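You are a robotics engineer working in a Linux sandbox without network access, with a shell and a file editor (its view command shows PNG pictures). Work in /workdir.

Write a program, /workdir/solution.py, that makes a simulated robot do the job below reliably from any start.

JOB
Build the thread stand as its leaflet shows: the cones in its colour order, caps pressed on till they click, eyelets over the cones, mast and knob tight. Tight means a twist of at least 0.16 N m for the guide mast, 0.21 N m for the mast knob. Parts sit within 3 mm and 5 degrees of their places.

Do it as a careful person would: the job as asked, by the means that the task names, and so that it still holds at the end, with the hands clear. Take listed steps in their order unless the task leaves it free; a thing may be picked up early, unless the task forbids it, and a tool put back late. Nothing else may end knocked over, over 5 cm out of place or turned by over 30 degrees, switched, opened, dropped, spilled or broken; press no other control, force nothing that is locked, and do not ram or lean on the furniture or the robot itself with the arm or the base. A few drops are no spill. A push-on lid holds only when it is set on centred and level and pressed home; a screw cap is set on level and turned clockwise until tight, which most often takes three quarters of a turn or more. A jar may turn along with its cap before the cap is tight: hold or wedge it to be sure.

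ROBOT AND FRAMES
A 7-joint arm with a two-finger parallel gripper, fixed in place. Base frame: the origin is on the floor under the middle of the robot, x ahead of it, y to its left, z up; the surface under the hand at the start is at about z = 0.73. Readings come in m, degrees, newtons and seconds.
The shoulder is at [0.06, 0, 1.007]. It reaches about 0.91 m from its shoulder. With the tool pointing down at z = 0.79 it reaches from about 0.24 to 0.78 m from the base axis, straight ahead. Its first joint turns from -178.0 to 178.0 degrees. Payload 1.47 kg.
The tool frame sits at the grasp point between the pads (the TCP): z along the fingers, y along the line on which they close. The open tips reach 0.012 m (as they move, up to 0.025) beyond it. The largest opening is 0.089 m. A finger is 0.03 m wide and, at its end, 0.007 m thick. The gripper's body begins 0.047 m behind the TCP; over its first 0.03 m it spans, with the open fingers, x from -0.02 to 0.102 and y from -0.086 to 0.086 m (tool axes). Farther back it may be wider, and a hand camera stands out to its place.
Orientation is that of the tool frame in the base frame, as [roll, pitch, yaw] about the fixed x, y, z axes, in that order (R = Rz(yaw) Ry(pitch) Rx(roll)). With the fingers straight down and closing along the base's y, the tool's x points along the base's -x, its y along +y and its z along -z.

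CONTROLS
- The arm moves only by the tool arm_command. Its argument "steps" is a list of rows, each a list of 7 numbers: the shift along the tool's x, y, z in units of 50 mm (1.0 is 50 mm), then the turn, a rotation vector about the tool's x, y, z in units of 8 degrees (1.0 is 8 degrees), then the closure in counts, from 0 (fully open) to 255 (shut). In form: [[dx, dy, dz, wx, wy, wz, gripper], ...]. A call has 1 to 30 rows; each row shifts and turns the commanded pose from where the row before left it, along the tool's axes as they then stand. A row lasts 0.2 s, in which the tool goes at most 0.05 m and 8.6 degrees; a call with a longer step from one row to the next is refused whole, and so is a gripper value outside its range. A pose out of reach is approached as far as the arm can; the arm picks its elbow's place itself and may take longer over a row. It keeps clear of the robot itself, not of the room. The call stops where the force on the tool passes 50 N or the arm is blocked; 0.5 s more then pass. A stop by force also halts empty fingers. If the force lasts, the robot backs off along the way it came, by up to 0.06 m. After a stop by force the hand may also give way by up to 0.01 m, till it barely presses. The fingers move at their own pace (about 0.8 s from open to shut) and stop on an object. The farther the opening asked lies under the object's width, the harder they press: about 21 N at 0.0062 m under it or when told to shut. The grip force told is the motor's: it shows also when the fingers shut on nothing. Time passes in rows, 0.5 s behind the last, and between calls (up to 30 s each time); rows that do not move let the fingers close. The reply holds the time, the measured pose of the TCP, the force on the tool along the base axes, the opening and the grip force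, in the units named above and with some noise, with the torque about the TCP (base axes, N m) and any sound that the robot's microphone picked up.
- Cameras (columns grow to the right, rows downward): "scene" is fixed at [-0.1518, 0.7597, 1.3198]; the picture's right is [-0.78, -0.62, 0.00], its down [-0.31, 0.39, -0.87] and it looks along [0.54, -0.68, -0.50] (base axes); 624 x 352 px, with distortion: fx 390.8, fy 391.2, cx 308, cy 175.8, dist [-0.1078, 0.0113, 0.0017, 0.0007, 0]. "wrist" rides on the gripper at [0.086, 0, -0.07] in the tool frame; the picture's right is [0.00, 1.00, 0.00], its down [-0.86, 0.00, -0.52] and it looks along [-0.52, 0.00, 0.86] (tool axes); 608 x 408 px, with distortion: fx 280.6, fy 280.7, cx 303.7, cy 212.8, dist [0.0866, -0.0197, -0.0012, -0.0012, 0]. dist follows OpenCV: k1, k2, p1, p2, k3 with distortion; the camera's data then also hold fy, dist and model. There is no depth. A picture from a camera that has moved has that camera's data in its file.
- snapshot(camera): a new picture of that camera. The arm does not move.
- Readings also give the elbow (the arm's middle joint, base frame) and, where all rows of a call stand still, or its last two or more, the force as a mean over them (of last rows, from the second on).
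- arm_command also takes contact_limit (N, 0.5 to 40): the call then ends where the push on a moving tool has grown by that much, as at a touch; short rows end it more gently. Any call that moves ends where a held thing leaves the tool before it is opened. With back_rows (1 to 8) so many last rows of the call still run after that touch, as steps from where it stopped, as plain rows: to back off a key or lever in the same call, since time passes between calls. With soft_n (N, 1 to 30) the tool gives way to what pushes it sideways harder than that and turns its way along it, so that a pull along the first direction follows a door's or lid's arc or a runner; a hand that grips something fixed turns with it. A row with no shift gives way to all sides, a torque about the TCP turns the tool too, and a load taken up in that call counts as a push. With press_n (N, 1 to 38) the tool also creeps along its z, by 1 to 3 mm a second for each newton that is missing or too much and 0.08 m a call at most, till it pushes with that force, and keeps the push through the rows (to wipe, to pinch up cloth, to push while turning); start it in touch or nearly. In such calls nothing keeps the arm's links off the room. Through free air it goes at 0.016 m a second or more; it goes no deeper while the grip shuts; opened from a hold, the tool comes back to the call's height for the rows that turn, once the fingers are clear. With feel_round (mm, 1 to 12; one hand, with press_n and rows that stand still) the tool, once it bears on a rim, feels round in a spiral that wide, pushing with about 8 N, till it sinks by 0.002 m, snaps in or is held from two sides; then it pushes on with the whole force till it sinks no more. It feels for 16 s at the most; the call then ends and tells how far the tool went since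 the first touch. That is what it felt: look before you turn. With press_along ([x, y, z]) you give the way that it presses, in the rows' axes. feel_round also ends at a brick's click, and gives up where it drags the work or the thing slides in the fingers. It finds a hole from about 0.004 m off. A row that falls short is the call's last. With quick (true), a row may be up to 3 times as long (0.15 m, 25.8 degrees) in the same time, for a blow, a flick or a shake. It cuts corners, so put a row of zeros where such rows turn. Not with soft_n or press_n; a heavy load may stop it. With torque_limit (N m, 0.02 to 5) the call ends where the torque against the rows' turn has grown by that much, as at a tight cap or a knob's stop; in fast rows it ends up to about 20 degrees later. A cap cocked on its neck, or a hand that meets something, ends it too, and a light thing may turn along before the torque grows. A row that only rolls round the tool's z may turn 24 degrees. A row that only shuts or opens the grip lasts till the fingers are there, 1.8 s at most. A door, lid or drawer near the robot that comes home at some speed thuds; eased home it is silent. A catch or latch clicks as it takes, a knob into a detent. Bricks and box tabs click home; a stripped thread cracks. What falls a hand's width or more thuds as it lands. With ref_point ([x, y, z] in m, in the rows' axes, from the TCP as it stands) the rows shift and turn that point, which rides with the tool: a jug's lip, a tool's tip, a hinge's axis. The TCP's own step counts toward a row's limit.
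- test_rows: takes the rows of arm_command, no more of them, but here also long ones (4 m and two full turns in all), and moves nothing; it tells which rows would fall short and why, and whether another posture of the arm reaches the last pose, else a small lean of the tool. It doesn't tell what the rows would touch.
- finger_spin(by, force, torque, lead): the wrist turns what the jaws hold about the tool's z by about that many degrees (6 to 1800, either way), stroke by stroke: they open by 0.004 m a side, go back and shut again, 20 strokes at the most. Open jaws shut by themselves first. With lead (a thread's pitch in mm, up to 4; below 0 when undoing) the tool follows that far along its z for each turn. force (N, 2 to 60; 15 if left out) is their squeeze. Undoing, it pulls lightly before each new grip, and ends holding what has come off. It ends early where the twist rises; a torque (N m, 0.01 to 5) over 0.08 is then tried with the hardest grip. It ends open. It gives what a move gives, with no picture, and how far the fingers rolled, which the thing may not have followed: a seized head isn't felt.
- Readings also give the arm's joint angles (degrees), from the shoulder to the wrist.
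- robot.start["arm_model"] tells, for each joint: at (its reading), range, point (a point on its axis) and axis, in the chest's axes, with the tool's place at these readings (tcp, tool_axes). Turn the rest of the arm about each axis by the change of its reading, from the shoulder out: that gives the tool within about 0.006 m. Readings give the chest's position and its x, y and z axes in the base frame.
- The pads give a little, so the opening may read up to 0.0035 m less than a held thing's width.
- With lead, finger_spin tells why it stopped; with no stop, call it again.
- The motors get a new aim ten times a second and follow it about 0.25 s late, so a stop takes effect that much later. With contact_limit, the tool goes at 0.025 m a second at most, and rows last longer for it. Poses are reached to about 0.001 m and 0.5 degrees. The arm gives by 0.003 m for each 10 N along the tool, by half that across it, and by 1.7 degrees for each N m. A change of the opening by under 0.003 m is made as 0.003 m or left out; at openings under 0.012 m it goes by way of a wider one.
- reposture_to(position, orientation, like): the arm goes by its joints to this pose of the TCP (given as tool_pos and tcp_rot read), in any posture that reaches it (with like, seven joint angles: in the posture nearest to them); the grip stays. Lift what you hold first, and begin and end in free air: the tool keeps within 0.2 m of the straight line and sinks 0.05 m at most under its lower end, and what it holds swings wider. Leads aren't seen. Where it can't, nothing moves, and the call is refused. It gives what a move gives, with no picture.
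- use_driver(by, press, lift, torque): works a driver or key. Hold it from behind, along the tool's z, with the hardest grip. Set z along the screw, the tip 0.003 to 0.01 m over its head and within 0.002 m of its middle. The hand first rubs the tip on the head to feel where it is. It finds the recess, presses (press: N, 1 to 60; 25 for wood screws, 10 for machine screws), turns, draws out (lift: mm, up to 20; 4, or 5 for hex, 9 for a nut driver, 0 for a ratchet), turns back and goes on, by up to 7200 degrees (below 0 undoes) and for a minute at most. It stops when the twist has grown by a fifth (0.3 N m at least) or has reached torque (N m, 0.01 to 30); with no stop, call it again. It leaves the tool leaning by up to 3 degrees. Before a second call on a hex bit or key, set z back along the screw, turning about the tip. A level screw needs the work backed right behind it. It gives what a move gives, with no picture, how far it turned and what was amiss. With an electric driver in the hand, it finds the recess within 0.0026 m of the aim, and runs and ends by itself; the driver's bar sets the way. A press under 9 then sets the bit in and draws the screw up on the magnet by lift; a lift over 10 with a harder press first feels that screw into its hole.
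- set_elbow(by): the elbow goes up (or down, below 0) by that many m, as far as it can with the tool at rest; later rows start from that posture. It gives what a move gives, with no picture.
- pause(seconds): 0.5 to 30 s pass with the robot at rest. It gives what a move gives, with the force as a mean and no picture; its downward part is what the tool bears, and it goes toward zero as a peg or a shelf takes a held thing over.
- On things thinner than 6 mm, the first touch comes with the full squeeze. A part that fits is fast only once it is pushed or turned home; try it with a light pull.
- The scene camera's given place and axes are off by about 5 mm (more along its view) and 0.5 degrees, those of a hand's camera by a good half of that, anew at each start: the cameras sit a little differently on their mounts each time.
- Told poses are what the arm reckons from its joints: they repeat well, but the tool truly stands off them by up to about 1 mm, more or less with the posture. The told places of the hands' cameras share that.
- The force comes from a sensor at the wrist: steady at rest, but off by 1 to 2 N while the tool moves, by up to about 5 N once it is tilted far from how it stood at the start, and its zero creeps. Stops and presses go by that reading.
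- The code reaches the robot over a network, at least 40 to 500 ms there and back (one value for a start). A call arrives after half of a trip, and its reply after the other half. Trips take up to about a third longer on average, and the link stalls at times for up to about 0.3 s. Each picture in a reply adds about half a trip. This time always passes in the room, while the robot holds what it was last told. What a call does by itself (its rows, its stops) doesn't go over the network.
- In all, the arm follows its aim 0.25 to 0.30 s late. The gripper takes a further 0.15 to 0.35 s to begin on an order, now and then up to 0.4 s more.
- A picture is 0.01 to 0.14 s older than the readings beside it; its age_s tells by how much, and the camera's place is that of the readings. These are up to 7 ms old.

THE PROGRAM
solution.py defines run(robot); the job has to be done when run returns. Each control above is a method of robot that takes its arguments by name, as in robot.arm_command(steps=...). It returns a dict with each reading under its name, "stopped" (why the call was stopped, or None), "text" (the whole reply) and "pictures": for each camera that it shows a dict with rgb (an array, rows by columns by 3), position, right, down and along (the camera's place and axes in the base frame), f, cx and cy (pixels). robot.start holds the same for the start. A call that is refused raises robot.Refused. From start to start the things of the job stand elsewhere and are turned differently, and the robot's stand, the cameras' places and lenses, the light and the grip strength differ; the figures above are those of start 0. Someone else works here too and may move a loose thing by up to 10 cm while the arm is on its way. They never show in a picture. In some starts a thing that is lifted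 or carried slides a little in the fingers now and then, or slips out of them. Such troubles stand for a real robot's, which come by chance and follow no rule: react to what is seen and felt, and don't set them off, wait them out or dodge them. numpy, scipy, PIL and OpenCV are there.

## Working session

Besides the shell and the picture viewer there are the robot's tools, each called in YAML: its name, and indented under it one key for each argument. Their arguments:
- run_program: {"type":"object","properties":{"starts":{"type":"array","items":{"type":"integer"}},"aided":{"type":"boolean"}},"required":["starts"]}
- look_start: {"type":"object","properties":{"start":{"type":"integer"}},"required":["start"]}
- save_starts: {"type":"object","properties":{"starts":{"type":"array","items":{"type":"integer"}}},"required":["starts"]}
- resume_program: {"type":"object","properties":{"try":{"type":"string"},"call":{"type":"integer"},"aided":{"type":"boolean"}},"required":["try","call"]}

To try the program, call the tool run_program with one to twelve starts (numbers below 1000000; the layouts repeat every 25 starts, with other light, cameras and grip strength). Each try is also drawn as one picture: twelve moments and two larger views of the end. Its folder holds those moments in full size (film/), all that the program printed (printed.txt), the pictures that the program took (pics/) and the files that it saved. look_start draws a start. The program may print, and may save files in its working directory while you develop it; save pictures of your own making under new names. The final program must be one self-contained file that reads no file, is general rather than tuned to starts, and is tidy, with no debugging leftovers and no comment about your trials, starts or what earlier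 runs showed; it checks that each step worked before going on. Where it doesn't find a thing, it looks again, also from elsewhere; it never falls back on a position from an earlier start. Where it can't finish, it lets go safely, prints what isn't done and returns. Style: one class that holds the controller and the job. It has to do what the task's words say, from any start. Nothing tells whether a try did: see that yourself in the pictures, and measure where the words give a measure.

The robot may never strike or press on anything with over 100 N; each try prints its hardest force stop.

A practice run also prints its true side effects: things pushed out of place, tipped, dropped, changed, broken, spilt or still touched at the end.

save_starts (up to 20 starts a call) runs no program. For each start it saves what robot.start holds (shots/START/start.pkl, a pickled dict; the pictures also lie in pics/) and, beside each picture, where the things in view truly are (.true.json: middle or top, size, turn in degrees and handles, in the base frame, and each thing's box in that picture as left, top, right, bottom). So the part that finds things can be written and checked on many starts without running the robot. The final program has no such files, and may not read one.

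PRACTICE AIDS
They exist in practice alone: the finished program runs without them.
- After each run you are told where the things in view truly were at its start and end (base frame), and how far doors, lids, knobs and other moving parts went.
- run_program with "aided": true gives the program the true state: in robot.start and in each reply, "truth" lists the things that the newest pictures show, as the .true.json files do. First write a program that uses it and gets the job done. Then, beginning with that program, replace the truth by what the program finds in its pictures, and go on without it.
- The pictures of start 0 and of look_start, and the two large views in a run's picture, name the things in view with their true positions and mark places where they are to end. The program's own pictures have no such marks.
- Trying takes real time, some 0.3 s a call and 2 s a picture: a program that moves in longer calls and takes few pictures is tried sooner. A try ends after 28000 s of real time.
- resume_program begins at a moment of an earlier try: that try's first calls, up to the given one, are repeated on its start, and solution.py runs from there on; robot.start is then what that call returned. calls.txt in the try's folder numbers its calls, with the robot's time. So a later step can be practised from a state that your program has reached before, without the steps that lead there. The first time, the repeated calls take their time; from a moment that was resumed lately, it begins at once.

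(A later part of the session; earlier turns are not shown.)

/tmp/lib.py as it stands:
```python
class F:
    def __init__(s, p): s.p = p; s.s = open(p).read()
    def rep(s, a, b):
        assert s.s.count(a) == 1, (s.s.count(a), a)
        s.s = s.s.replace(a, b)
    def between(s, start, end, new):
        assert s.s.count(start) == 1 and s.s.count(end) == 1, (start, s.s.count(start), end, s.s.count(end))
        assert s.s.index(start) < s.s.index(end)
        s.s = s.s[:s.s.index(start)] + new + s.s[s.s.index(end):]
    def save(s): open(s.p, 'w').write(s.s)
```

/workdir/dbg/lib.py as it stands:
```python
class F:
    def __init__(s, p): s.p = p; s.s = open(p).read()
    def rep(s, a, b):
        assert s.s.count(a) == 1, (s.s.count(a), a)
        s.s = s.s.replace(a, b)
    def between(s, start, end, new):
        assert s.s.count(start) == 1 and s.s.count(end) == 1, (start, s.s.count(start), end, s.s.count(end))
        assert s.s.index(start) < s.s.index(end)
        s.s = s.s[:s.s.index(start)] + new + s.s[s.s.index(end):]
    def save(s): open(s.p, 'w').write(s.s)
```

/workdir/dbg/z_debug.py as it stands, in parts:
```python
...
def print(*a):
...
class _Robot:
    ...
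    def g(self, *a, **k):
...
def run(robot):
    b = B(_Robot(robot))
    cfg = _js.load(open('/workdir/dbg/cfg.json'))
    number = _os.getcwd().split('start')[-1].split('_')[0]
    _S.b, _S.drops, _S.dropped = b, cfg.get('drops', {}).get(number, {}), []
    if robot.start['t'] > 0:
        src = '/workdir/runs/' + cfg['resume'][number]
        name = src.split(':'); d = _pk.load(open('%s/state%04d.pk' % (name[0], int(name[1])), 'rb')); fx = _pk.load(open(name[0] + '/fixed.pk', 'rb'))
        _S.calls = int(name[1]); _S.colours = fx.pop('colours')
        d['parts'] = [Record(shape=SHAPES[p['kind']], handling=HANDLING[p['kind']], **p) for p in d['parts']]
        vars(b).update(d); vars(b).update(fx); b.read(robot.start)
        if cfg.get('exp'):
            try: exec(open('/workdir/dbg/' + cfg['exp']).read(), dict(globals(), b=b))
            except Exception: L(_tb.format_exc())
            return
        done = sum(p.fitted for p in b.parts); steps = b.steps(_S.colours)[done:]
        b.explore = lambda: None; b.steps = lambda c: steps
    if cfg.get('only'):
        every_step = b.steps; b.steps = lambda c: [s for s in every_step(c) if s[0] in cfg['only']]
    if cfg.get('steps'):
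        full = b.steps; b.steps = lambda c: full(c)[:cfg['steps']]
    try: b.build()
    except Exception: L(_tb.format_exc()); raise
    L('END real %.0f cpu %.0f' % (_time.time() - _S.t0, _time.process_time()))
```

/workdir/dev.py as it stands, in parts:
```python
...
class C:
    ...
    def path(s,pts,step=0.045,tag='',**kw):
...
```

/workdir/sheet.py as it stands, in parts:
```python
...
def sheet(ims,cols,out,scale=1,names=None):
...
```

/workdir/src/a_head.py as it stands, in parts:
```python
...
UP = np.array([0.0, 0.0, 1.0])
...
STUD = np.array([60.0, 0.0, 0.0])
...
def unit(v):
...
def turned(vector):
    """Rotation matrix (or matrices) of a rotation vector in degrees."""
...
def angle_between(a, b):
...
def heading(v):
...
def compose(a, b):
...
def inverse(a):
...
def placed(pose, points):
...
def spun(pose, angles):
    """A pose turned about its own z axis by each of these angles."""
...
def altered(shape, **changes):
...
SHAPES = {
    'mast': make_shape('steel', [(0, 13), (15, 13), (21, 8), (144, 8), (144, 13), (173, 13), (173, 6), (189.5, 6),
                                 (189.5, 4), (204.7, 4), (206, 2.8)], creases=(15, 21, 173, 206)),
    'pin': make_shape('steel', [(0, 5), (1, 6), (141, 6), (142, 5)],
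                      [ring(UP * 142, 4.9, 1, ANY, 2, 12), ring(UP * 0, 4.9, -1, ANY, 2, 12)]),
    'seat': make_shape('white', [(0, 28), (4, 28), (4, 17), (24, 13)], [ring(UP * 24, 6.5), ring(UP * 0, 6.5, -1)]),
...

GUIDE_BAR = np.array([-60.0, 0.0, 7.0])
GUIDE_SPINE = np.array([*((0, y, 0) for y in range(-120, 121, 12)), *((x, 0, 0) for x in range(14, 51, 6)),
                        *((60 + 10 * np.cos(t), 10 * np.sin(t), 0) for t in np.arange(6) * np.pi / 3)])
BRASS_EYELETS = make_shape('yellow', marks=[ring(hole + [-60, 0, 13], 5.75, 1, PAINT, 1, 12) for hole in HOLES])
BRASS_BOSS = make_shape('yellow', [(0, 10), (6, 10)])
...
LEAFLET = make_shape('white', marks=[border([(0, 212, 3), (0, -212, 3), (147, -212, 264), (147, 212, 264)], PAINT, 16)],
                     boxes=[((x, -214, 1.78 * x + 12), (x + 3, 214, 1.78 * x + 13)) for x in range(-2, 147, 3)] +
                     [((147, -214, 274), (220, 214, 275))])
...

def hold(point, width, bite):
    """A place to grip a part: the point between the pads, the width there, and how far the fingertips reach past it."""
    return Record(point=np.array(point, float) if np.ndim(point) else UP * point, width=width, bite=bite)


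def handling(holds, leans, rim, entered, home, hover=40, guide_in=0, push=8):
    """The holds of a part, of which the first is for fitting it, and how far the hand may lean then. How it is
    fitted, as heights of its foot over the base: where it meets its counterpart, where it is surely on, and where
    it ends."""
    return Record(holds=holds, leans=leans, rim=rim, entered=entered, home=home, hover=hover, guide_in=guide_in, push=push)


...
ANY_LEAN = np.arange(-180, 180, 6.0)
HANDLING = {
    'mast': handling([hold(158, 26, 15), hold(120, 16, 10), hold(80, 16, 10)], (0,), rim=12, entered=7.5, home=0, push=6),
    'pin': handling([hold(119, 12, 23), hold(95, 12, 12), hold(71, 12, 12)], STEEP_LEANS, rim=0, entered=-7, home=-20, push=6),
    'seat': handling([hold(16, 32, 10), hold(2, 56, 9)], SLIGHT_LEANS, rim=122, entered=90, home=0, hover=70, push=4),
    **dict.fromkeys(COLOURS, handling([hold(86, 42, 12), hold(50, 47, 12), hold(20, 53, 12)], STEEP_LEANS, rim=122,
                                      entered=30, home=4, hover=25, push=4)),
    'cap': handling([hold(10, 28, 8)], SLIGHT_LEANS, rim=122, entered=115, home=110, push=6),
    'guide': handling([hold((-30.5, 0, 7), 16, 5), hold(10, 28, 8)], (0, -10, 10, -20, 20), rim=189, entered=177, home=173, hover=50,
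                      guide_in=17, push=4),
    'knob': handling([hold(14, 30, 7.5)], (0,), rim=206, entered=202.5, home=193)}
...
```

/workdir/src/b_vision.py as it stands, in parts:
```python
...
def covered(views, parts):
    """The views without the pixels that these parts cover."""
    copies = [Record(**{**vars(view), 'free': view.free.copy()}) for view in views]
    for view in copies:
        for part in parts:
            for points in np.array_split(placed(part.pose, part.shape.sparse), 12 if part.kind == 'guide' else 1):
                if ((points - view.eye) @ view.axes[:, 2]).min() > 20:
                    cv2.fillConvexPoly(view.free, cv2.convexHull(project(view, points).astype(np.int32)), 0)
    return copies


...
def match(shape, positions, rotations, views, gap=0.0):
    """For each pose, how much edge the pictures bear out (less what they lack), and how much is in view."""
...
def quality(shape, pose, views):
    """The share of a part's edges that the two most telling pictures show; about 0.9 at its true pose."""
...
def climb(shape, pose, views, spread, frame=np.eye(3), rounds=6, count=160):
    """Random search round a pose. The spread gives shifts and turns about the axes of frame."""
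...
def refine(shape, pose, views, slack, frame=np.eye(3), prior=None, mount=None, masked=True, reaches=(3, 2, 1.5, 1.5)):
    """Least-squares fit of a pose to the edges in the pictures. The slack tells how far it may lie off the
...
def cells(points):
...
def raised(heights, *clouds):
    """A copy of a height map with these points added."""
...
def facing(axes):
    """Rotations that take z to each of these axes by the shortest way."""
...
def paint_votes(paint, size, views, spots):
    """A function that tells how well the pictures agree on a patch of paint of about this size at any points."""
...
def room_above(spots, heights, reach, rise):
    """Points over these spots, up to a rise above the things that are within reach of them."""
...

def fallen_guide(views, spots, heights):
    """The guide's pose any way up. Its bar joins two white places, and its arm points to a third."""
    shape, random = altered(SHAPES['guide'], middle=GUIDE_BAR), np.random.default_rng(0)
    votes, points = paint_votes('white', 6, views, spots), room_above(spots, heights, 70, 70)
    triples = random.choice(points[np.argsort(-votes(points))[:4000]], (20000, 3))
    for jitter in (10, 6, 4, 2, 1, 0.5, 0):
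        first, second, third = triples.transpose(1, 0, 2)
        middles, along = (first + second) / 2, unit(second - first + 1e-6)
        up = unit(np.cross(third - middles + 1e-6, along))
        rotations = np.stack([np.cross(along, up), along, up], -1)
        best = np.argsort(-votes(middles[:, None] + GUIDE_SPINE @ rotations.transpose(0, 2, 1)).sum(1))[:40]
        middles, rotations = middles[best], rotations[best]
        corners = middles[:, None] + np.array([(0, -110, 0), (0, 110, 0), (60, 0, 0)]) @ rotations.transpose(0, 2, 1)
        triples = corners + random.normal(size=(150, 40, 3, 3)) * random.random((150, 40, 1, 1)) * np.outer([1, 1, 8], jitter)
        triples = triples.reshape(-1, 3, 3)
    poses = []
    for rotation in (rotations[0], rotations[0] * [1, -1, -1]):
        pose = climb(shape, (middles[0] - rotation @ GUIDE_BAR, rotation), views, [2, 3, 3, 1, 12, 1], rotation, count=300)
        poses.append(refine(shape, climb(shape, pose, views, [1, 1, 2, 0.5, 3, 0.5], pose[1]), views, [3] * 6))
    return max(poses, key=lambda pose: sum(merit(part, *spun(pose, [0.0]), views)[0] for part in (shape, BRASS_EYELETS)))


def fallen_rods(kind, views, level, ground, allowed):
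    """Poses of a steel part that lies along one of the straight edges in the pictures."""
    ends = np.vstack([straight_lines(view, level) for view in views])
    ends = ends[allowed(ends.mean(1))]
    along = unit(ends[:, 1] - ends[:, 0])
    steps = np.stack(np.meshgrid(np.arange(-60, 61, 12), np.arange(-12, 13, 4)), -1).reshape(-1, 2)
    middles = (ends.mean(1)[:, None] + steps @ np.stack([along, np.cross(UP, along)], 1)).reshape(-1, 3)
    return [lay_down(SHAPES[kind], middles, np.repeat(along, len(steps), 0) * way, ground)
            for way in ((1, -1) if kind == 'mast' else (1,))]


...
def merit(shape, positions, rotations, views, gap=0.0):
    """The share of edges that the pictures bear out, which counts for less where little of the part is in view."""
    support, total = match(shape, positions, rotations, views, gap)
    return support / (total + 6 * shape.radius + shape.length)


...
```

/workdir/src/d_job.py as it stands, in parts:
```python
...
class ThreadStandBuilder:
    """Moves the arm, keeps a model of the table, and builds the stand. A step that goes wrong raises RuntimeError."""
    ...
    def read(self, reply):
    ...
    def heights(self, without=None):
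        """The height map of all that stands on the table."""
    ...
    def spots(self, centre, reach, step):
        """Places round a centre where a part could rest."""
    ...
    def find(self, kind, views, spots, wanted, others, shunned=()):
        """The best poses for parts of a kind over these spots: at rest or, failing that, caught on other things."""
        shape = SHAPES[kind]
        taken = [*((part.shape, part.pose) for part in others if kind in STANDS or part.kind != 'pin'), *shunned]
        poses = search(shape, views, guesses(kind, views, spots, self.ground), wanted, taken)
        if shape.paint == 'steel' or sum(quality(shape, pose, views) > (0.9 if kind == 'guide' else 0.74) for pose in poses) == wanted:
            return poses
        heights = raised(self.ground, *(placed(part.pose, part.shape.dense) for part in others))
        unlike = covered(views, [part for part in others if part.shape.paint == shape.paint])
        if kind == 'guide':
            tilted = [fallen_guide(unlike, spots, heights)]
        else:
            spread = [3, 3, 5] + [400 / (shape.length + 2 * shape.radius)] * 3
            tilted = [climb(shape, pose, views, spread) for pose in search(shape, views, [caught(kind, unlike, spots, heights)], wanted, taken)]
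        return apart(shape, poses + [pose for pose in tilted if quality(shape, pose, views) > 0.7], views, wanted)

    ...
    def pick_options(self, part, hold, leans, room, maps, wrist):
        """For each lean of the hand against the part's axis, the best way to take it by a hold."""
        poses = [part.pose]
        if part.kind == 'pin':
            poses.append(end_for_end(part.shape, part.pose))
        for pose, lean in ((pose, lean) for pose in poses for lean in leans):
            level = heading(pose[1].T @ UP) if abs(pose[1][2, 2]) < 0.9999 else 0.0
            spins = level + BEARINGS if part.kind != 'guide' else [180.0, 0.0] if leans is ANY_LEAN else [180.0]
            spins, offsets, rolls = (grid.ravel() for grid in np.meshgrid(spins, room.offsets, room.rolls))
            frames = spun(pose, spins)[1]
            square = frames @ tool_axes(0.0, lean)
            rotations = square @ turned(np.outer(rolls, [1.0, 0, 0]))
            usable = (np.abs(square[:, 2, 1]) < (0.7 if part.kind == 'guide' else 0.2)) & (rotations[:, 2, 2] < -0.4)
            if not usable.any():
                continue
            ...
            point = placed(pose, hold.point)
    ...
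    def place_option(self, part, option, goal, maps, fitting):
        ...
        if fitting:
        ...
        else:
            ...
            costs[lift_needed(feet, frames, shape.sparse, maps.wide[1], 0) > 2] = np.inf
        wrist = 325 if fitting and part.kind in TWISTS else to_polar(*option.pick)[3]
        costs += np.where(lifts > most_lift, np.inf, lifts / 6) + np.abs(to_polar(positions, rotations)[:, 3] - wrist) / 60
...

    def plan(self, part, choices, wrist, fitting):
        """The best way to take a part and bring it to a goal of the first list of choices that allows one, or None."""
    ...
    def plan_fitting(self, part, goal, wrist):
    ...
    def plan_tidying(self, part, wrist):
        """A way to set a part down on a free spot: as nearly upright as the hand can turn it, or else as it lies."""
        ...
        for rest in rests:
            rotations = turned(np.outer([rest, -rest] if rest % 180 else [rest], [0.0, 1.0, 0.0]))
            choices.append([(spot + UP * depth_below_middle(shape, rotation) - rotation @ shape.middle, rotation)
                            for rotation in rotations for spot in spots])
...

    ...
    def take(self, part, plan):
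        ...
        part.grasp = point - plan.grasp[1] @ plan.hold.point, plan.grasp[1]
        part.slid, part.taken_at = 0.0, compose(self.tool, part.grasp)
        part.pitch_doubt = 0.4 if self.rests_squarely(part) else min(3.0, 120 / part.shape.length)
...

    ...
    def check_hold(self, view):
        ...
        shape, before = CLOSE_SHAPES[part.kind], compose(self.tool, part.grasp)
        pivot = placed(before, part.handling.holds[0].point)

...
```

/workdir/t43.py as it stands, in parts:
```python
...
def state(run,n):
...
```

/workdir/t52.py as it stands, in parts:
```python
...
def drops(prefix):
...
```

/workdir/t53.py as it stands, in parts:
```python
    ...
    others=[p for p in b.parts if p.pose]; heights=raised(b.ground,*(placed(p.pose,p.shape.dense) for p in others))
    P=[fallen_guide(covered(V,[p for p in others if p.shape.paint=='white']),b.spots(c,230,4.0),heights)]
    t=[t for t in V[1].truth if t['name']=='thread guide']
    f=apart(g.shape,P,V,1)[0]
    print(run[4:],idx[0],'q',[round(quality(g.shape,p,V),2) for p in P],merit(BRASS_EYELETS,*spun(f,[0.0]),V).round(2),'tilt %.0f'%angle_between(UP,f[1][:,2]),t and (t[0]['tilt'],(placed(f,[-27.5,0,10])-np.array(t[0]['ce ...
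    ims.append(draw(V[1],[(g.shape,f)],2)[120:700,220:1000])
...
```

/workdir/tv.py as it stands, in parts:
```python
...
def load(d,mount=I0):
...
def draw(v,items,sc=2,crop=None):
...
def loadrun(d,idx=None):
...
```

View /workdir/v/a.png

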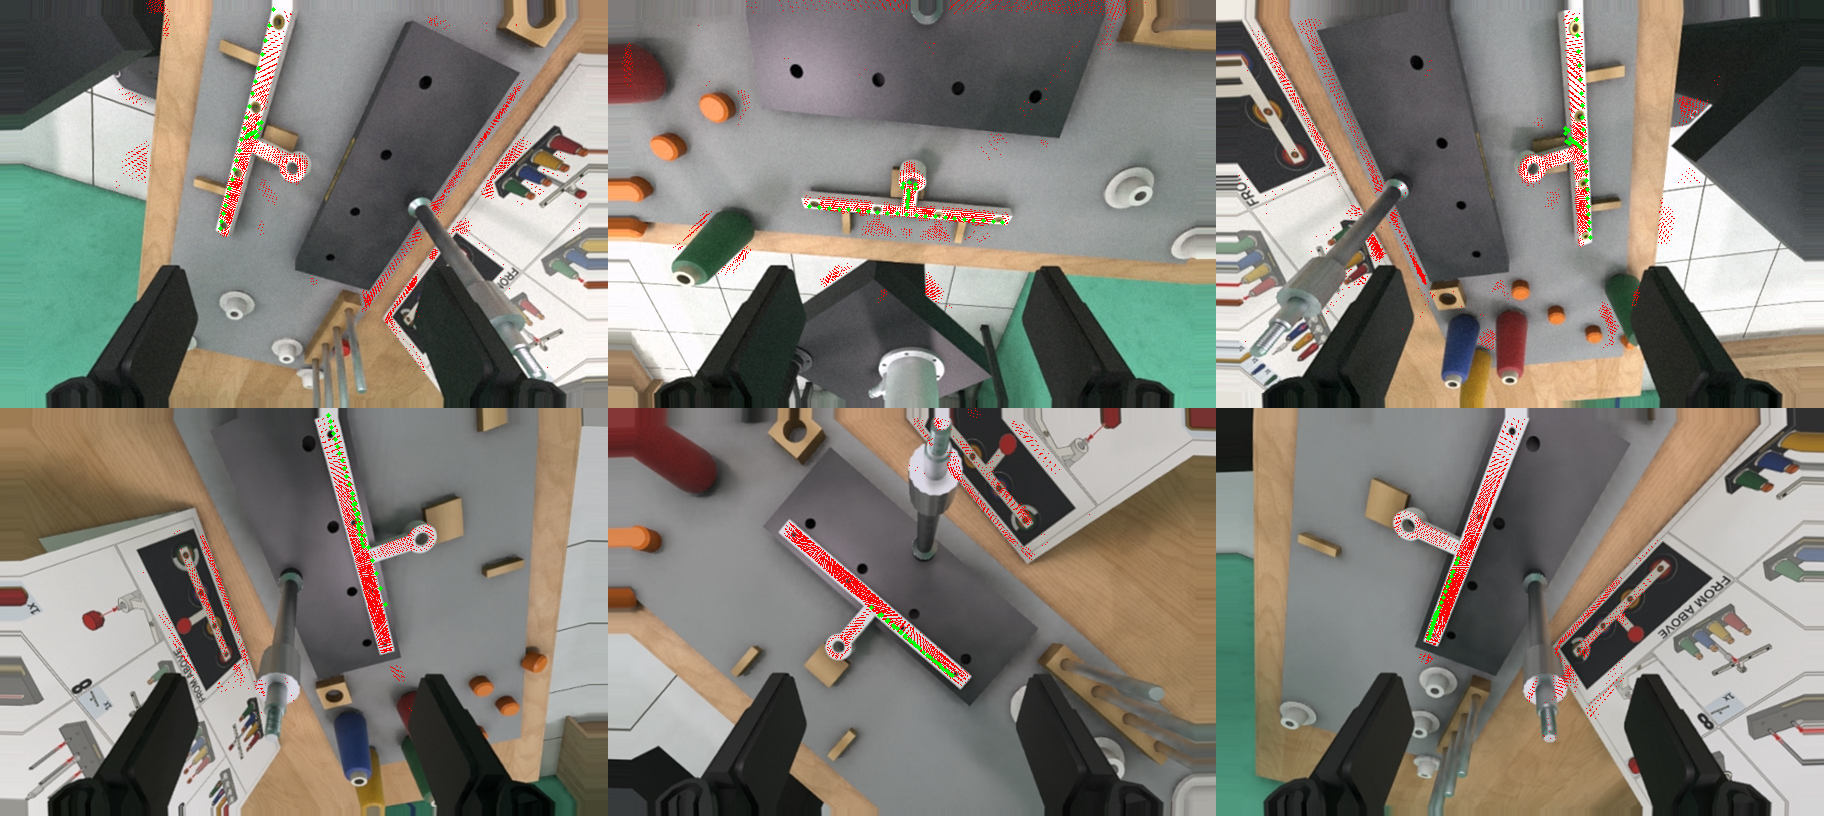

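```bash
cd /workdir; python - <<'EOF'
import sys; sys.path.insert(0,'/workdir/dbg')
from lib import F
f=F('src/b_vision.py')
f.rep("""        best = np.argsort(-votes(middles[:, None] + GUIDE_SPINE @ rotations.transpose(0, 2, 1)).sum(1))[:40]
""","""        spines = middles[:, None] + GUIDE_SPINE @ rotations.transpose(0, 2, 1)
        best = np.argsort(-np.sum(votes(spines) * (spines[..., 2] > heights[cells(spines)] + 2), 1))[:40]
""")
f.rep("""    return max(poses, key=lambda pose: sum(merit(part, *spun(pose, [0.0]), views)[0] for part in (shape, BRASS_EYELETS)))
""","""    poses = tuple(map(np.array, zip(*poses)))
    best = np.argmax(merit(shape, *poses, views) + 2 * merit(BRASS_EYELETS, *poses, views))
    return poses[0][best], poses[1][best]
""")
f.rep("return support / (total + 6 * shape.radius + shape.length)","return support / (total + 6 * shape.radius + shape.length + 1)")
f.save()
EOF
python t53.py 020
```

```text
start0 19 q [0.97] [0.37] tilt 0 (0, array([ 0.5,  0.8, -0.1])) cpu 1.9
start1 19 q [0.98] [0.12] tilt 27 (27, array([0.6, 0.2, 0.5])) cpu 1.9
start2 19 q [0.98] [0.3] tilt 11 (11, array([0.3, 1.3, 0.5])) cpu 1.9
start2 32 q [0.97] [0.22] tilt 1 (0, array([-0.3,  0.7,  0.7])) cpu 1.8
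start2 42 q [0.93] [0.19] tilt 15 (16, array([0.2, 1.1, 0.5])) cpu 1.9
start3 19 q [0.92] [0.14] tilt 5 (5, array([-0.2, -0.1,  0.7])) cpu 1.9
start3 28 q [0.94] [0.08] tilt 1 (0, array([-0.1, -0.2,  0.4])) cpu 1.9
start3 36 q [0.98] [0.11] tilt 22 (22, array([-0.3,  0.1,  0.6])) cpu 1.9
start4 19 q [0.97] [0.22] tilt 1 (0, array([0.1, 0.8, 0.3])) cpu 1.9
start4 26 q [0.96] [0.19] tilt 21 (21, array([0. , 0.6, 0.1])) cpu 1.9
start5 19 q [0.97] [0.] tilt 160 (159, array([-0.5,  1.5,  1.1])) cpu 1.8
start6 19 q [0.43] [0.] tilt 93 (180, array([30.9,  4.3, 39.1])) cpu 1.6
start6 29 q [0.97] [0.] tilt 175 (176, array([-0.8, -0.9,  2.3])) cpu 2.0
start6 83 q [0.96] [0.] tilt 175 (175, array([-1.6, -1. ,  1.6])) cpu 1.8
start7 19 q [0.97] [0.15] tilt 1 (0, array([-0.9,  0.3,  0.4])) cpu 1.8
start8 19 q [0.87] [0.] tilt 143 (32, array([ 2.1, -0.3, -1.3])) cpu 2.0
start9 19 q [0.97] [0.] tilt 159 (158, array([0.5, 0.3, 1.7])) cpu 1.9
start10 21 q [0.98] [0.17] tilt 31 (31, array([0.5, 0.7, 0.9])) cpu 1.9
start11 19 q [0.97] [0.09] tilt 0 (0, array([-0.6,  0.2, -0.1])) cpu 1.9
```

```bash
cd /workdir; python - <<'EOF'
import sys; sys.path.insert(0,'/workdir/dbg')
from lib import F
f=F('src/a_head.py')
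f.between("GUIDE_BAR = ","BRASS_EYELETS = ","""GUIDE_BY_BAR = altered(SHAPES['guide'], middle=np.array([-60.0, 0.0, 7.0]))
""")
f.save()
f=F('src/b_vision.py')
f.between('def fallen_guide(views, spots, heights):','def fallen_rods(','''def white_bar(views, spots, heights):
    """The middle and the direction of the straight white thing, as long as the guide, that the pictures best agree on."""
    random, votes = np.random.default_rng(0), paint_votes('white', 6, views, spots)
    points = room_above(spots, heights, 70, 70)
    ends = random.choice(points[np.argsort(-votes(points))[:4000]], (2, 20000))
    for jitter in (10, 6, 3, 1.5, 0):
        middles, along = ends.mean(0), unit(ends[1] - ends[0] + 1e-6)
        bars = middles + np.multiply.outer(np.linspace(-120, 120, 25), along)
        scores = np.sum(votes(bars) * (bars[..., 2] > heights[cells(bars)] + 2), 0) * np.linalg.norm(along[:, :2], axis=1)
        ends = np.repeat(bars[[0, -1]][:, np.argsort(-scores)[:40]], 100, 1)
        ends += random.normal(size=ends.shape) * jitter
    return ends[:, 0].mean(0), unit(ends[1, 0] - ends[0, 0])


def fallen_guide(views, spots, heights):
    """The guide's pose any way up: its arm may point any way round its bar, and its eyelets show on top only."""
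    shape, random, poses = GUIDE_BY_BAR, np.random.default_rng(0), []
    middle, along = white_bar(views, spots, heights)
    for axis in (along, -along):
        rotations = turned(np.outer(random.uniform(0, 360, 4000), axis)) @ facing(axis) @ turned([90, 0, 0])
        positions = middle + np.einsum('nij,nj->ni', rotations, random.normal(size=(4000, 3)) * [2, 10, 2] - shape.middle)
        for k in np.argsort(-match(shape, positions, rotations, views, 2.5)[0])[:3]:
            pose = climb(shape, (positions[k], rotations[k]), views, [2, 3, 2, 1, 5, 1], rotations[k])
            poses.append(refine(shape, pose, views, [3] * 6))
    stack = [np.array(column) for column in zip(*poses)]
    return poses[np.argmax(merit(shape, *stack, views) + 2 * merit(BRASS_EYELETS, *stack, views))]


''')
f.save()
EOF
python t53.py 020
```

```text
start0 19 q [0.97] [0.37] tilt 0 (0, array([ 0.5,  0.8, -0.1])) cpu 5.1
start1 19 q [0.98] [0.12] tilt 27 (27, array([0.6, 0.2, 0.5])) cpu 5.0
start2 19 q [0.98] [0.3] tilt 11 (11, array([0.3, 1.3, 0.5])) cpu 5.0
start2 32 q [0.97] [0.22] tilt 1 (0, array([-0.3,  0.7,  0.7])) cpu 5.2
start2 42 q [0.93] [0.19] tilt 15 (16, array([0.2, 1.1, 0.5])) cpu 5.0
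start3 19 q [0.38] [0.] tilt 123 (5, array([157.1, 204.8,  19.4])) cpu 5.0
start3 28 q [0.94] [0.08] tilt 1 (0, array([-0.1, -0.2,  0.4])) cpu 4.9
start3 36 q [0.98] [0.11] tilt 22 (22, array([-0.3,  0.1,  0.6])) cpu 5.0
start4 19 q [0.97] [0.22] tilt 1 (0, array([0.1, 0.8, 0.4])) cpu 5.1
start4 26 q [0.96] [0.2] tilt 21 (21, array([0. , 0.6, 0.1])) cpu 4.8
start5 19 q [0.97] [0.] tilt 160 (159, array([-0.5,  1.5,  1.1])) cpu 4.9
start6 19 q [0.96] [0.] tilt 179 (180, array([-1.6, -1. ,  0.9])) cpu 4.9
start6 29 q [0.97] [0.] tilt 175 (176, array([-0.8, -0.9,  2.3])) cpu 5.0
start6 83 q [0.96] [0.] tilt 175 (175, array([-1.6, -1. ,  1.6])) cpu 4.9
start7 19 q [0.97] [0.15] tilt 1 (0, array([-0.9,  0.3,  0.4])) cpu 5.0
start8 19 q [0.89] [0.] tilt 143 (32, array([ 2.1, -0.7, -1.2])) cpu 5.3
start9 19 q [0.97] [0.] tilt 159 (158, array([0.5, 0.3, 1.7])) cpu 5.0
start10 21 q [0.98] [0.16] tilt 31 (31, array([0.5, 0.7, 0.9])) cpu 5.0
start11 19 q [0.97] [0.09] tilt 0 (0, array([-0.6,  0.2, -0.1])) cpu 5.0
```

```bash
cd /workdir; python - <<'EOF'
import sys; sys.path.insert(0,'/workdir/dbg')
from lib import F
f=F('src/b_vision.py')
f.rep("12 if part.kind == 'guide' else 1):","12 if part.kind in ('guide', 'leaflet') else 1):")
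f.save()
f=F('src/d_job.py')
f.rep("""        unlike = covered(views, [part for part in others if part.shape.paint == shape.paint])
""","""        things = [*others, Record(kind='leaflet', shape=LEAFLET, pose=self.leaflet)]
        unlike = covered(views, [thing for thing in things if thing.shape.paint == shape.paint])
""")
f.save()
EOF
sed -i "s/\[p for p in others if p.shape.paint=='white'\])/[p for p in others if p.shape.paint=='white']+[Record(kind='leaflet',shape=LEAFLET,pose=b.leaflet)])/" t53.py t54.py
cat > t54.py <<'EOF'
from t43 import *
from t52 import drops
import tv
ims=[]
for run,idx,c in drops(sys.argv[1]):
    if run[4:]+':%d'%idx[0] not in sys.argv[2:]: continue
    b=state(run,idx[0]); V=loadrun(run,idx); g=[p for p in b.parts if p.kind=='guide'][0]; g.pose=None
    others=[p for p in b.parts if p.pose]; heights=raised(b.ground,*(placed(p.pose,p.shape.dense) for p in others))
    W=covered(V,[p for p in others if p.shape.paint=='white']+[Record(kind='leaflet',shape=LEAFLET,pose=b.leaflet)]); spots=b.spots(c,230,4.0)
    old=tv.refine
    def rf(shape,pose,views,*a):
        r=old(shape,pose,views,*a); print('tilt %.0f q %.2f merit %.2f brass %.2f'%(angle_between(UP,r[1][:,2]),quality(shape,r,views),merit(shape,*spun(r,[0.0]),views)[0],merit(BRASS_EYELETS,*spun(r,[0.0]),views)[0])); return r
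    tv.refine=rf; f=fallen_guide(W,spots,heights); tv.refine=old
    for v in W:
        im=draw(v,[(g.shape,f)],2).copy(); im[cv2.resize(v.free,None,fx=2,fy=2)==0]//=2
        ims.append(cv2.resize(im,None,fx=.5,fy=.5,interpolation=cv2.INTER_AREA))
sheet(ims,3,'v/a.png')
EOF
python t54.py 020 start8:19 start3:19 2>&1 | grep -v -i warn
```

```text
tilt 5 q 0.92 merit 0.49 brass 0.14
tilt 5 q 0.92 merit 0.49 brass 0.14
tilt 20 q 0.58 merit 0.19 brass 0.10
tilt 9 q 0.55 merit 0.09 brass 0.07
tilt 172 q 0.87 merit 0.45 brass 0.00
tilt 172 q 0.87 merit 0.45 brass 0.00
tilt 32 q 0.97 merit 0.55 brass -0.10
tilt 32 q 0.97 merit 0.55 brass -0.10
tilt 32 q 0.97 merit 0.55 brass -0.10
tilt 143 q 0.88 merit 0.44 brass 0.00
tilt 143 q 0.89 merit 0.44 brass 0.00
tilt 143 q 0.87 merit 0.44 brass 0.00
```

View /workdir/v/a.png

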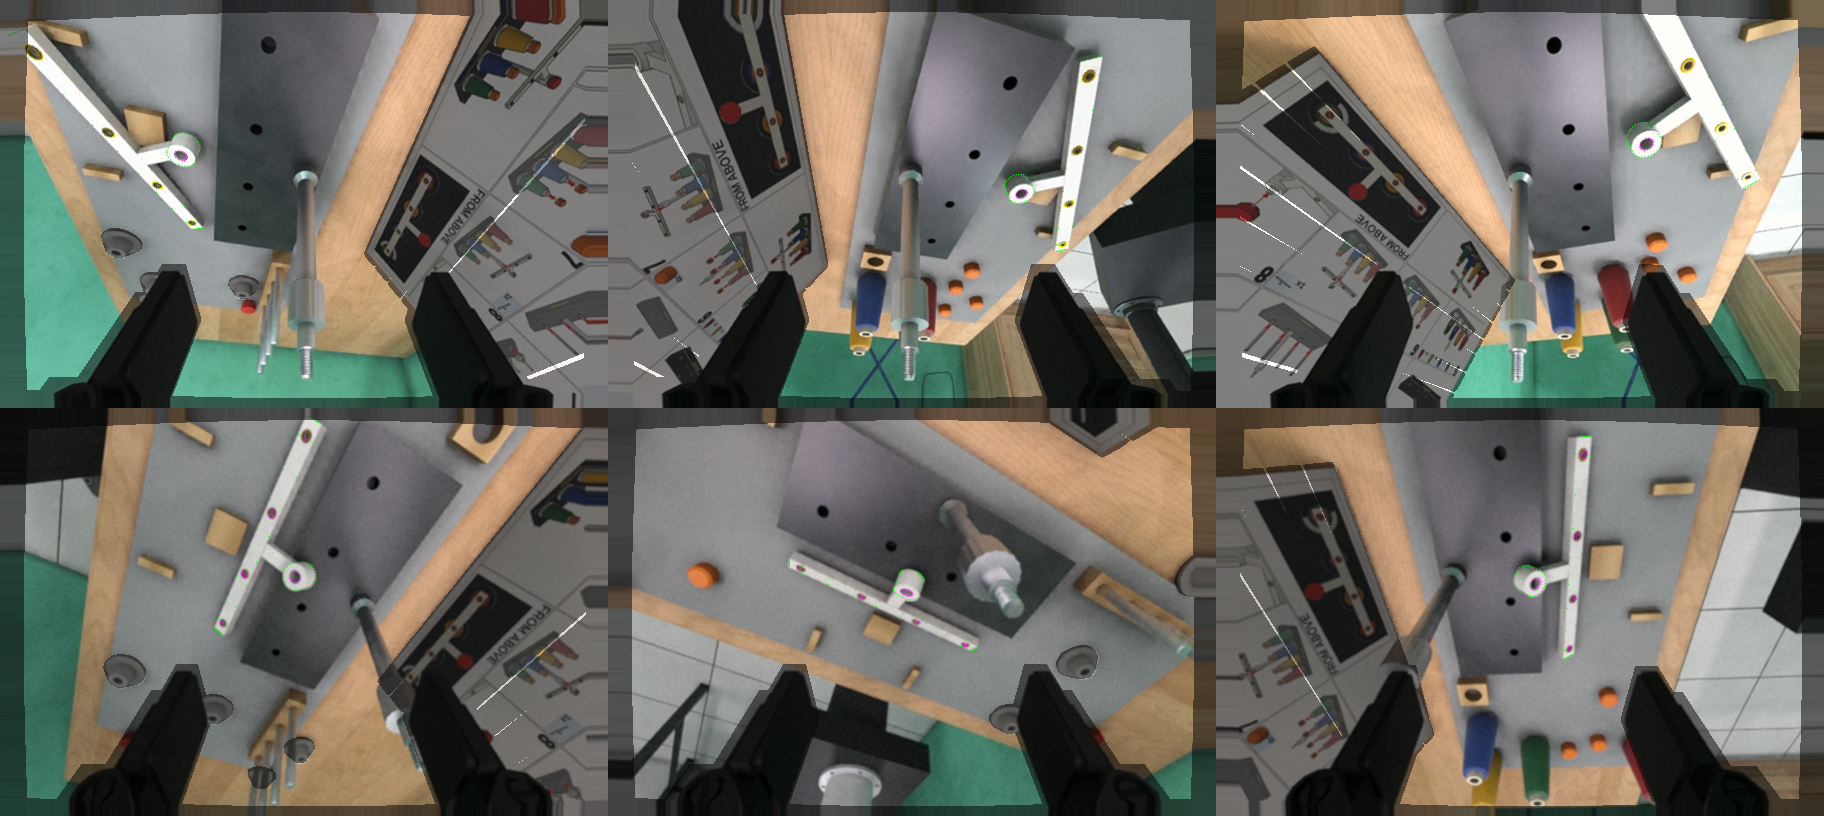

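```bash
cd /workdir; python - <<'EOF'
import sys,re; sys.path.insert(0,'/workdir/dbg')
from lib import F
f=F('src/a_head.py')
f.s=re.sub(r'BRASS_EYELETS = .*\n','',f.s); f.save()
f=F('src/b_vision.py')
f.rep("12 if part.kind in ('guide', 'leaflet') else 1):","12 if part.kind == 'guide' else 1):")
f.rep("""                if ((points - view.eye) @ view.axes[:, 2]).min() > 20:
""","""                points = points[(points - view.eye) @ view.axes[:, 2] > 20]
                if len(points):
""")
f.rep("""    stack = [np.array(column) for column in zip(*poses)]
    return poses[np.argmax(merit(shape, *stack, views) + 2 * merit(BRASS_EYELETS, *stack, views))]
""","""    return max(poses, key=lambda pose: quality(shape, pose, views) + 0.05 * pose[1][2, 2])
""")
f.rep("""its arm may point any way round its bar, and its eyelets show on top only.\"\"\"""","""its arm may point any way round its bar. In doubt, it is the right way up.\"\"\"""")
f.rep("+ shape.length + 1)","+ shape.length)")
f.save()
EOF
sed -i "s/merit(BRASS_EYELETS,\*spun(f,\[0.0\]),V).round(2),//" t53.py; python t53.py 020 | awk '{print $1,$2,$4,$6,$7}' | tr '\n' ';'
```

```text
start0 19 [0.97] 0 (0,;start1 19 [0.98] 27 (27,;start2 19 [0.98] 11 (11,;start2 32 [0.97] 1 (0,;start2 42 [0.93] 15 (16,;start3 19 [0.92] 5 (5,;start3 28 [0.94] 1 (0,;start3 36 [0.98] 22 (22,;start4 19 [0.97] 1 (0,;start4 26 [0.96] 21 (21,;start5 19 [0.97] 160 (159,;start6 19 [0.96] 179 (180,;start6 29 [0.97] 175 (176,;start6 83 [0.96] 175 (175,;start7 19 [0.97] 1 (0,;start8 19 [0.97] 32 (32,;start9 19 [0.97] 159 (158,;start10 21 [0.98] 31 (31,;start11 19 [0.97] 0 (0,;
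```

```bash
cd /workdir; cat > t55.py <<'EOF'
# can the guide be taken from synthetic resting poses, with the stand built?
from t43 import *
def builder_at(run,kind):
    st=[l for l in open(f'runs/{run}/log.txt') if '=== STEP '+kind in l][0].split()[1][1:]
    d=pickle.load(open(f'runs/{run}/state{int(st):04d}.pk','rb')); fx=pickle.load(open(f'runs/{run}/fixed.pk','rb'))
    b=ThreadStandBuilder.__new__(ThreadStandBuilder); d['parts']=[Record(shape=SHAPES[p['kind']],handling=HANDLING[p['kind']],**p) for p in d['parts']]
    vars(b).update(d); vars(b).update(fx); b.failed_picks=[]; b.missed=[]; return b
def rest(b,g,x,y,yaw,pitch,roll=0):
    R=b.base[1]@turned(UP*yaw)@turned([roll,0,0])@turned([0,pitch,0]); P=placed(b.base,(x,y,0))-R@[-60,0,7]
    g.pose=None; H=b.heights(); pts=placed((P,R),g.shape.dense); P[2]+=(H[cells(pts)]-pts[:,2]).max(); g.pose=P,R
def desc(b,g,pl):
    if not pl: return 'NONE'
    R=pl.place[1]@pl.grasp[1]
    return '%s w%d cost %.0f picklean %.0f placelean %.0f -> tilt %.0f (hub %+.0f) at %s'%('FIT' if pl.fitting else 'tidy',pl.hold.width,pl.cost,angle_between(-UP,pl.pick[1][:,2]),angle_between(-UP,pl.place[1][:,2]),angle_between(UP,R[:,2]),R[2,0]*60,placed(inverse(b.base),placed(pl.place,pl.grasp[0])).round()[:2])
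if __name__=='__main__':
  for run in sys.argv[1:]:
    b=builder_at(run,'guide'); g=[p for p in b.parts if p.kind=='guide'][0]; goal=compose(b.base,(STUD+UP*173,np.eye(3)))
    for a in [(-110,0,0,-30),(-90,0,0,-30),(-70,0,0,-40),(-60,0,0,-80),(-75,0,0,-65),(-90,0,0,90),(-80,0,0,160),(-80,0,0,186),(-150,0,0,186),(-130,-60,30,186),(-130,60,-60,186),(-130,250,90,0),(-130,250,180,0),(0,0,0,35),(0,0,0,60),(38,0,0,-90),(-180,0,0,0),(-230,0,0,-15)]:
        rest(b,g,*a); t=time.process_time()
        pl=b.plan_fitting(g,goal,180) or b.plan_tidying(g,180)
        print(run[4:],a,'z %.0f'%(g.pose[0][2]-b.base[0][2]),desc(b,g,pl),'cpu %.0f'%(time.process_time()-t),flush=True)
EOF
python t55.py 019_start4 > /tmp/o0 2>&1 & python t55.py 019_start39 > /tmp/o1 2>&1; wait; cat /tmp/o0 /tmp/o1
```

```text
start4 (-110, 0, 0, -30) z 22 tidy w28 cost 15 picklean 6 placelean 24 -> tilt 0 (hub -0) at [-109.  205.] cpu 1
start4 (-90, 0, 0, -30) z 22 tidy w16 cost 19 picklean 0 placelean 30 -> tilt 0 (hub -0) at [-109.  205.] cpu 2
start4 (-70, 0, 0, -40) z 19 tidy w16 cost 31 picklean 16 placelean 30 -> tilt 0 (hub -0) at [-109.  205.] cpu 2
start4 (-60, 0, 0, -80) z 43 tidy w28 cost 29 picklean 8 placelean 52 -> tilt 20 (hub +21) at [-113.  206.] cpu 1
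start4 (-75, 0, 0, -65) z 38 tidy w28 cost 20 picklean 11 placelean 34 -> tilt 20 (hub +21) at [-106.  206.] cpu 1
start4 (-90, 0, 0, 90) z 1 NONE cpu 2
start4 (-80, 0, 0, 160) z 6 tidy w28 cost 51 picklean 4 placelean 71 -> tilt 85 (hub -60) at [-119.  208.] cpu 1
start4 (-80, 0, 0, 186) z 8 tidy w28 cost 47 picklean 0 placelean 6 -> tilt 180 (hub -0) at [ -80. -230.] cpu 1
start4 (-150, 0, 0, 186) z 6 tidy w28 cost 42 picklean 36 placelean 65 -> tilt 85 (hub -60) at [-114.  214.] cpu 1
start4 (-130, -60, 30, 186) z 8 tidy w28 cost 40 picklean 42 placelean 72 -> tilt 60 (hub +52) at [-110.  214.] cpu 1
start4 (-130, 60, -60, 186) z 145 tidy w28 cost 33 picklean 66 placelean 68 -> tilt 40 (hub +39) at [-110.  199.] cpu 1
start4 (-130, 250, 90, 0) z -25 FIT w16 cost 2 picklean 0 placelean 0 -> tilt 0 (hub +0) at [60. -0.] cpu 0
start4 (-130, 250, 180, 0) z -25 FIT w16 cost 6 picklean 0 placelean 0 -> tilt 0 (hub +0) at [60.  0.] cpu 0
start4 (0, 0, 0, 35) z 214 tidy w28 cost 7 picklean 17 placelean 18 -> tilt 0 (hub +0) at [-109.  205.] cpu 1
start4 (0, 0, 0, 60) z 176 tidy w28 cost 12 picklean 24 placelean 36 -> tilt 0 (hub +0) at [-109.  205.] cpu 1
start4 (38, 0, 0, -90) z 69 NONE cpu 2
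start4 (-180, 0, 0, 0) z -13 FIT w16 cost 2 picklean 0 placelean 0 -> tilt 0 (hub +0) at [60. -0.] cpu 0
start4 (-230, 0, 0, -15) z -15 FIT w16 cost 12 picklean 5 placelean 20 -> tilt 0 (hub +0) at [60. -0.] cpu 0
start39 (-110, 0, 0, -30) z 22 tidy w28 cost 14 picklean 6 placelean 24 -> tilt 0 (hub +0) at [-63. 240.] cpu 1
start39 (-90, 0, 0, -30) z 22 tidy w28 cost 17 picklean 49 placelean 18 -> tilt 0 (hub +0) at [-63. 240.] cpu 2
start39 (-70, 0, 0, -40) z 19 tidy w16 cost 27 picklean 4 placelean 36 -> tilt 0 (hub +0) at [-63. 240.] cpu 2
start39 (-60, 0, 0, -80) z 43 tidy w28 cost 27 picklean 8 placelean 32 -> tilt 40 (hub +39) at [-57. 241.] cpu 1
start39 (-75, 0, 0, -65) z 38 tidy w28 cost 30 picklean 11 placelean 54 -> tilt 0 (hub -0) at [-63. 240.] cpu 1
start39 (-90, 0, 0, 90) z 1 NONE cpu 2
start39 (-80, 0, 0, 160) z 6 tidy w28 cost 52 picklean 10 placelean 65 -> tilt 85 (hub -60) at [-68. 249.] cpu 1
start39 (-80, 0, 0, 186) z 8 tidy w28 cost 48 picklean 0 placelean 6 -> tilt 180 (hub -0) at [ -29. -265.] cpu 1
start39 (-150, 0, 0, 186) z 6 tidy w28 cost 42 picklean 36 placelean 65 -> tilt 85 (hub -60) at [-79. 253.] cpu 1
start39 (-130, -60, 30, 186) z 8 tidy w28 cost 47 picklean 36 placelean 65 -> tilt 85 (hub -60) at [ -32. -275.] cpu 1
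start39 (-130, 60, -60, 186) z 120 tidy w28 cost 34 picklean 66 placelean 68 -> tilt 40 (hub +39) at [-79. 249.] cpu 1
start39 (-130, 250, 90, 0) z -25 FIT w16 cost 4 picklean 0 placelean 0 -> tilt 0 (hub +0) at [60.  0.] cpu 0
start39 (-130, 250, 180, 0) z -25 FIT w16 cost 7 picklean 0 placelean 0 -> tilt 0 (hub +0) at [60.  0.] cpu 0
start39 (0, 0, 0, 35) z 214 tidy w28 cost 3 picklean 29 placelean 6 -> tilt 0 (hub -0) at [-63. 240.] cpu 1
start39 (0, 0, 0, 60) z 176 tidy w28 cost 8 picklean 42 placelean 18 -> tilt 0 (hub -0) at [-63. 240.] cpu 1
start39 (38, 0, 0, -90) z 69 NONE cpu 2
start39 (-180, 0, 0, 0) z -13 FIT w16 cost 3 picklean 0 placelean 0 -> tilt 0 (hub +0) at [60.  0.] cpu 0
start39 (-230, 0, 0, -15) z -15 tidy w28 cost 7 picklean 3 placelean 18 -> tilt 0 (hub +0) at [-75. 244.] cpu 1
```

```bash
cd /workdir; python - <<'EOF'
import sys,re; sys.path.insert(0,'/workdir/dbg')
from lib import F
f=F('src/a_head.py')
f.between("def hold(point, width, bite):","def handling(",'''def hold(point, width, bite, turn=(0, 0, 0)):
    """A place to grip a part: the point between the pads, the width there, how far the fingertips reach past it, and
    the turn that takes the part's y to the line on which the fingers close."""
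    return Record(point=np.array(point, float) if np.ndim(point) else UP * point, width=width, bite=bite, axes=turned(turn))


''')
f.rep("HANDLING = {","""BAR_HOLDS = [hold((-60, y, 7), width, 6, turn) for y in (-76, 76) for width, turn in ((18, (0, 0, 90)), (12, (90, 0, 0)))]
HANDLING = {""")
f.rep("""hold(10, 28, 8)], (0, -10, 10, -20, 20), rim=189, entered=177, home=173, hover=50,
                      guide_in=17, push=4),""","""hold(10, 28, 8), *BAR_HOLDS], (0, -10, 10, -20, 20), rim=189,
                      entered=177, home=173, hover=50, guide_in=17, push=4),""")
f.save()
f=F('src/d_job.py')
f.rep("            frames = spun(pose, spins)[1]\n","            frames = spun((pose[0], pose[1] @ hold.axes), spins)[1]\n")
f.rep("""        wrist = 325 if fitting""","""            if part.kind == 'guide' and goal[1][2, 2] < -0.9:  # It is turned over next, from the side of its hub.
                costs -= 15 * (frames[:, :, 0] @ unit(goal[0] - self.base[0]) - 1)
        wrist = 325 if fitting""")
f.rep("""            rotations = turned(np.outer([rest, -rest] if rest % 180 else [rest], [0.0, 1.0, 0.0]))
""","""            either_way = rest % 180 and (part.kind != 'guide' or rest < 70)
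            rotations = turned(np.outer([-rest, rest] if either_way else [-rest], [0.0, 1.0, 0.0]))
""")
f.rep("part.slid, part.taken_at = 0.0, compose(self.tool, part.grasp)","part.slid, part.pivot, part.taken_at = 0.0, plan.hold.point, compose(self.tool, part.grasp)")
f.rep("pivot = placed(before, part.handling.holds[0].point)","pivot = placed(before, part.pivot)")
f.save()
EOF
cat >> t55.py <<'EOF'
EOF
python - <<'EOF'
s=open('/workdir/t55.py').read()
i=s.index("        rest(b,g,*a); t=time")
s=s[:i]+'''        rest(b,g,*a); t=time.process_time(); out=[]
        for _ in range(4):
            pl=b.plan_fitting(g,goal,180) or b.plan_tidying(g,180); out.append(desc(b,g,pl))
            if not pl or pl.fitting: break
            P,R=compose(pl.place,pl.grasp); tilt=angle_between(UP,R[:,2]); yaw=heading(R[:,1])-90-heading(b.base[1][:,0]); x,y,_=placed(inverse(b.base),placed((P,R),[-60,0,7]))
            rest(b,g,x,y,yaw,0 if tilt<70 else -90 if tilt<100 else 186)
        print(run[4:],a,' | '.join(out),'cpu %.0f'%(time.process_time()-t),flush=True)
'''
s=s.replace("'%s w%d cost %.0f picklean %.0f placelean %.0f -> tilt %.0f (hub %+.0f) at %s'","'%s w%d c%.0f %.0f/%.0f ->%.0f(%+.0f)'").replace(",placed(inverse(b.base),placed(pl.place,pl.grasp[0])).round()[:2])",")")
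s=s.replace("(-110,0,0,-30),(-90,0,0,-30),(-70,0,0,-40),(-60,0,0,-80),(-75,0,0,-65),","(-70,0,0,-40),(-60,0,0,-80),(-60,0,0,-120),(-70,0,0,120),(-100,30,20,60,20),").replace("(-130,250,90,0),(-130,250,180,0),","").replace("(-180,0,0,0),","").replace("(0,0,0,35),","")
open('/workdir/t55.py','w').write(s)
EOF
python t55.py 019_start4 > /tmp/o0 2>&1 & python t55.py 019_start39 > /tmp/o1 2>&1; wait; cat /tmp/o0 /tmp/o1
```

```text
start4 (-70, 0, 0, -40) tidy w16 c31 16/30 ->0(-0) | FIT w16 c3 0/0 ->0(+0) cpu 3
start4 (-60, 0, 0, -80) tidy w28 c29 8/52 ->20(+21) | FIT w16 c5 0/0 ->0(+0) cpu 2
start4 (-60, 0, 0, -120) tidy w28 c32 6/54 ->60(+52) | FIT w16 c2 0/0 ->0(+0) cpu 2
start4 (-70, 0, 0, 120) tidy w28 c51 6/54 ->60(-52) | FIT w16 c4 0/0 ->0(+0) cpu 4
start4 (-100, 30, 20, 60, 20) NONE cpu 4
start4 (-90, 0, 0, 90) tidy w12 c20 24/72 ->20(-21) | FIT w16 c2 0/0 ->0(+0) cpu 3
start4 (-80, 0, 0, 160) tidy w28 c71 4/24 ->180(+0) | tidy w28 c39 60/54 ->60(+52) | FIT w16 c3 0/0 ->0(+0) cpu 3
start4 (-80, 0, 0, 186) tidy w28 c51 0/6 ->180(-0) | tidy w28 c39 60/54 ->60(+52) | FIT w16 c2 0/0 ->0(+0) cpu 3
start4 (-150, 0, 0, 186) tidy w18 c49 31/30 ->180(-0) | tidy w28 c39 60/54 ->60(+52) | FIT w16 c2 0/0 ->0(+0) cpu 4
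start4 (-130, -60, 30, 186) tidy w28 c40 42/72 ->60(+52) | FIT w16 c3 0/0 ->0(+0) cpu 2
start4 (-130, 60, -60, 186) tidy w28 c33 66/68 ->40(+39) | FIT w16 c5 0/0 ->0(+0) cpu 2
start4 (0, 0, 0, 60) tidy w28 c12 24/36 ->0(+0) | FIT w16 c3 0/0 ->0(+0) cpu 1
start4 (38, 0, 0, -90) NONE cpu 3
start4 (-230, 0, 0, -15) FIT w16 c12 5/20 ->0(+0) cpu 0
start39 (-70, 0, 0, -40) tidy w16 c27 4/36 ->0(+0) | FIT w16 c3 0/0 ->0(+0) cpu 3
start39 (-60, 0, 0, -80) tidy w28 c27 8/32 ->40(+39) | FIT w16 c3 0/0 ->0(+0) cpu 2
start39 (-60, 0, 0, -120) tidy w28 c32 6/54 ->60(+52) | FIT w16 c3 0/0 ->0(+0) cpu 2
start39 (-70, 0, 0, 120) tidy w28 c49 6/54 ->60(-52) | FIT w16 c4 0/0 ->0(+0) cpu 4
start39 (-100, 30, 20, 60, 20) NONE cpu 4
start39 (-90, 0, 0, 90) tidy w12 c21 24/72 ->20(-21) | FIT w16 c4 0/0 ->0(+0) cpu 3
start39 (-80, 0, 0, 160) tidy w28 c69 4/24 ->180(+0) | tidy w28 c41 54/60 ->60(+52) | FIT w16 c6 0/0 ->0(+0) cpu 3
start39 (-80, 0, 0, 186) tidy w28 c67 0/6 ->180(+0) | tidy w28 c44 42/72 ->60(+52) | FIT w16 c4 0/0 ->0(+0) cpu 3
start39 (-150, 0, 0, 186) tidy w28 c45 30/24 ->180(+0) | tidy w28 c38 60/54 ->60(+52) | FIT w16 c4 0/0 ->0(+0) cpu 3
start39 (-130, -60, 30, 186) tidy w18 c54 42/42 ->180(+0) | tidy w28 c44 42/72 ->60(+52) | FIT w16 c4 0/0 ->0(+0) cpu 5
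start39 (-130, 60, -60, 186) tidy w28 c34 66/68 ->40(+39) | FIT w16 c5 0/0 ->0(+0) cpu 1
start39 (0, 0, 0, 60) tidy w28 c8 42/18 ->0(-0) | FIT w16 c5 0/0 ->0(+0) cpu 1
start39 (38, 0, 0, -90) NONE cpu 3
start39 (-230, 0, 0, -15) tidy w28 c7 3/18 ->0(+0) | FIT w16 c2 0/0 ->0(+0) cpu 1
```

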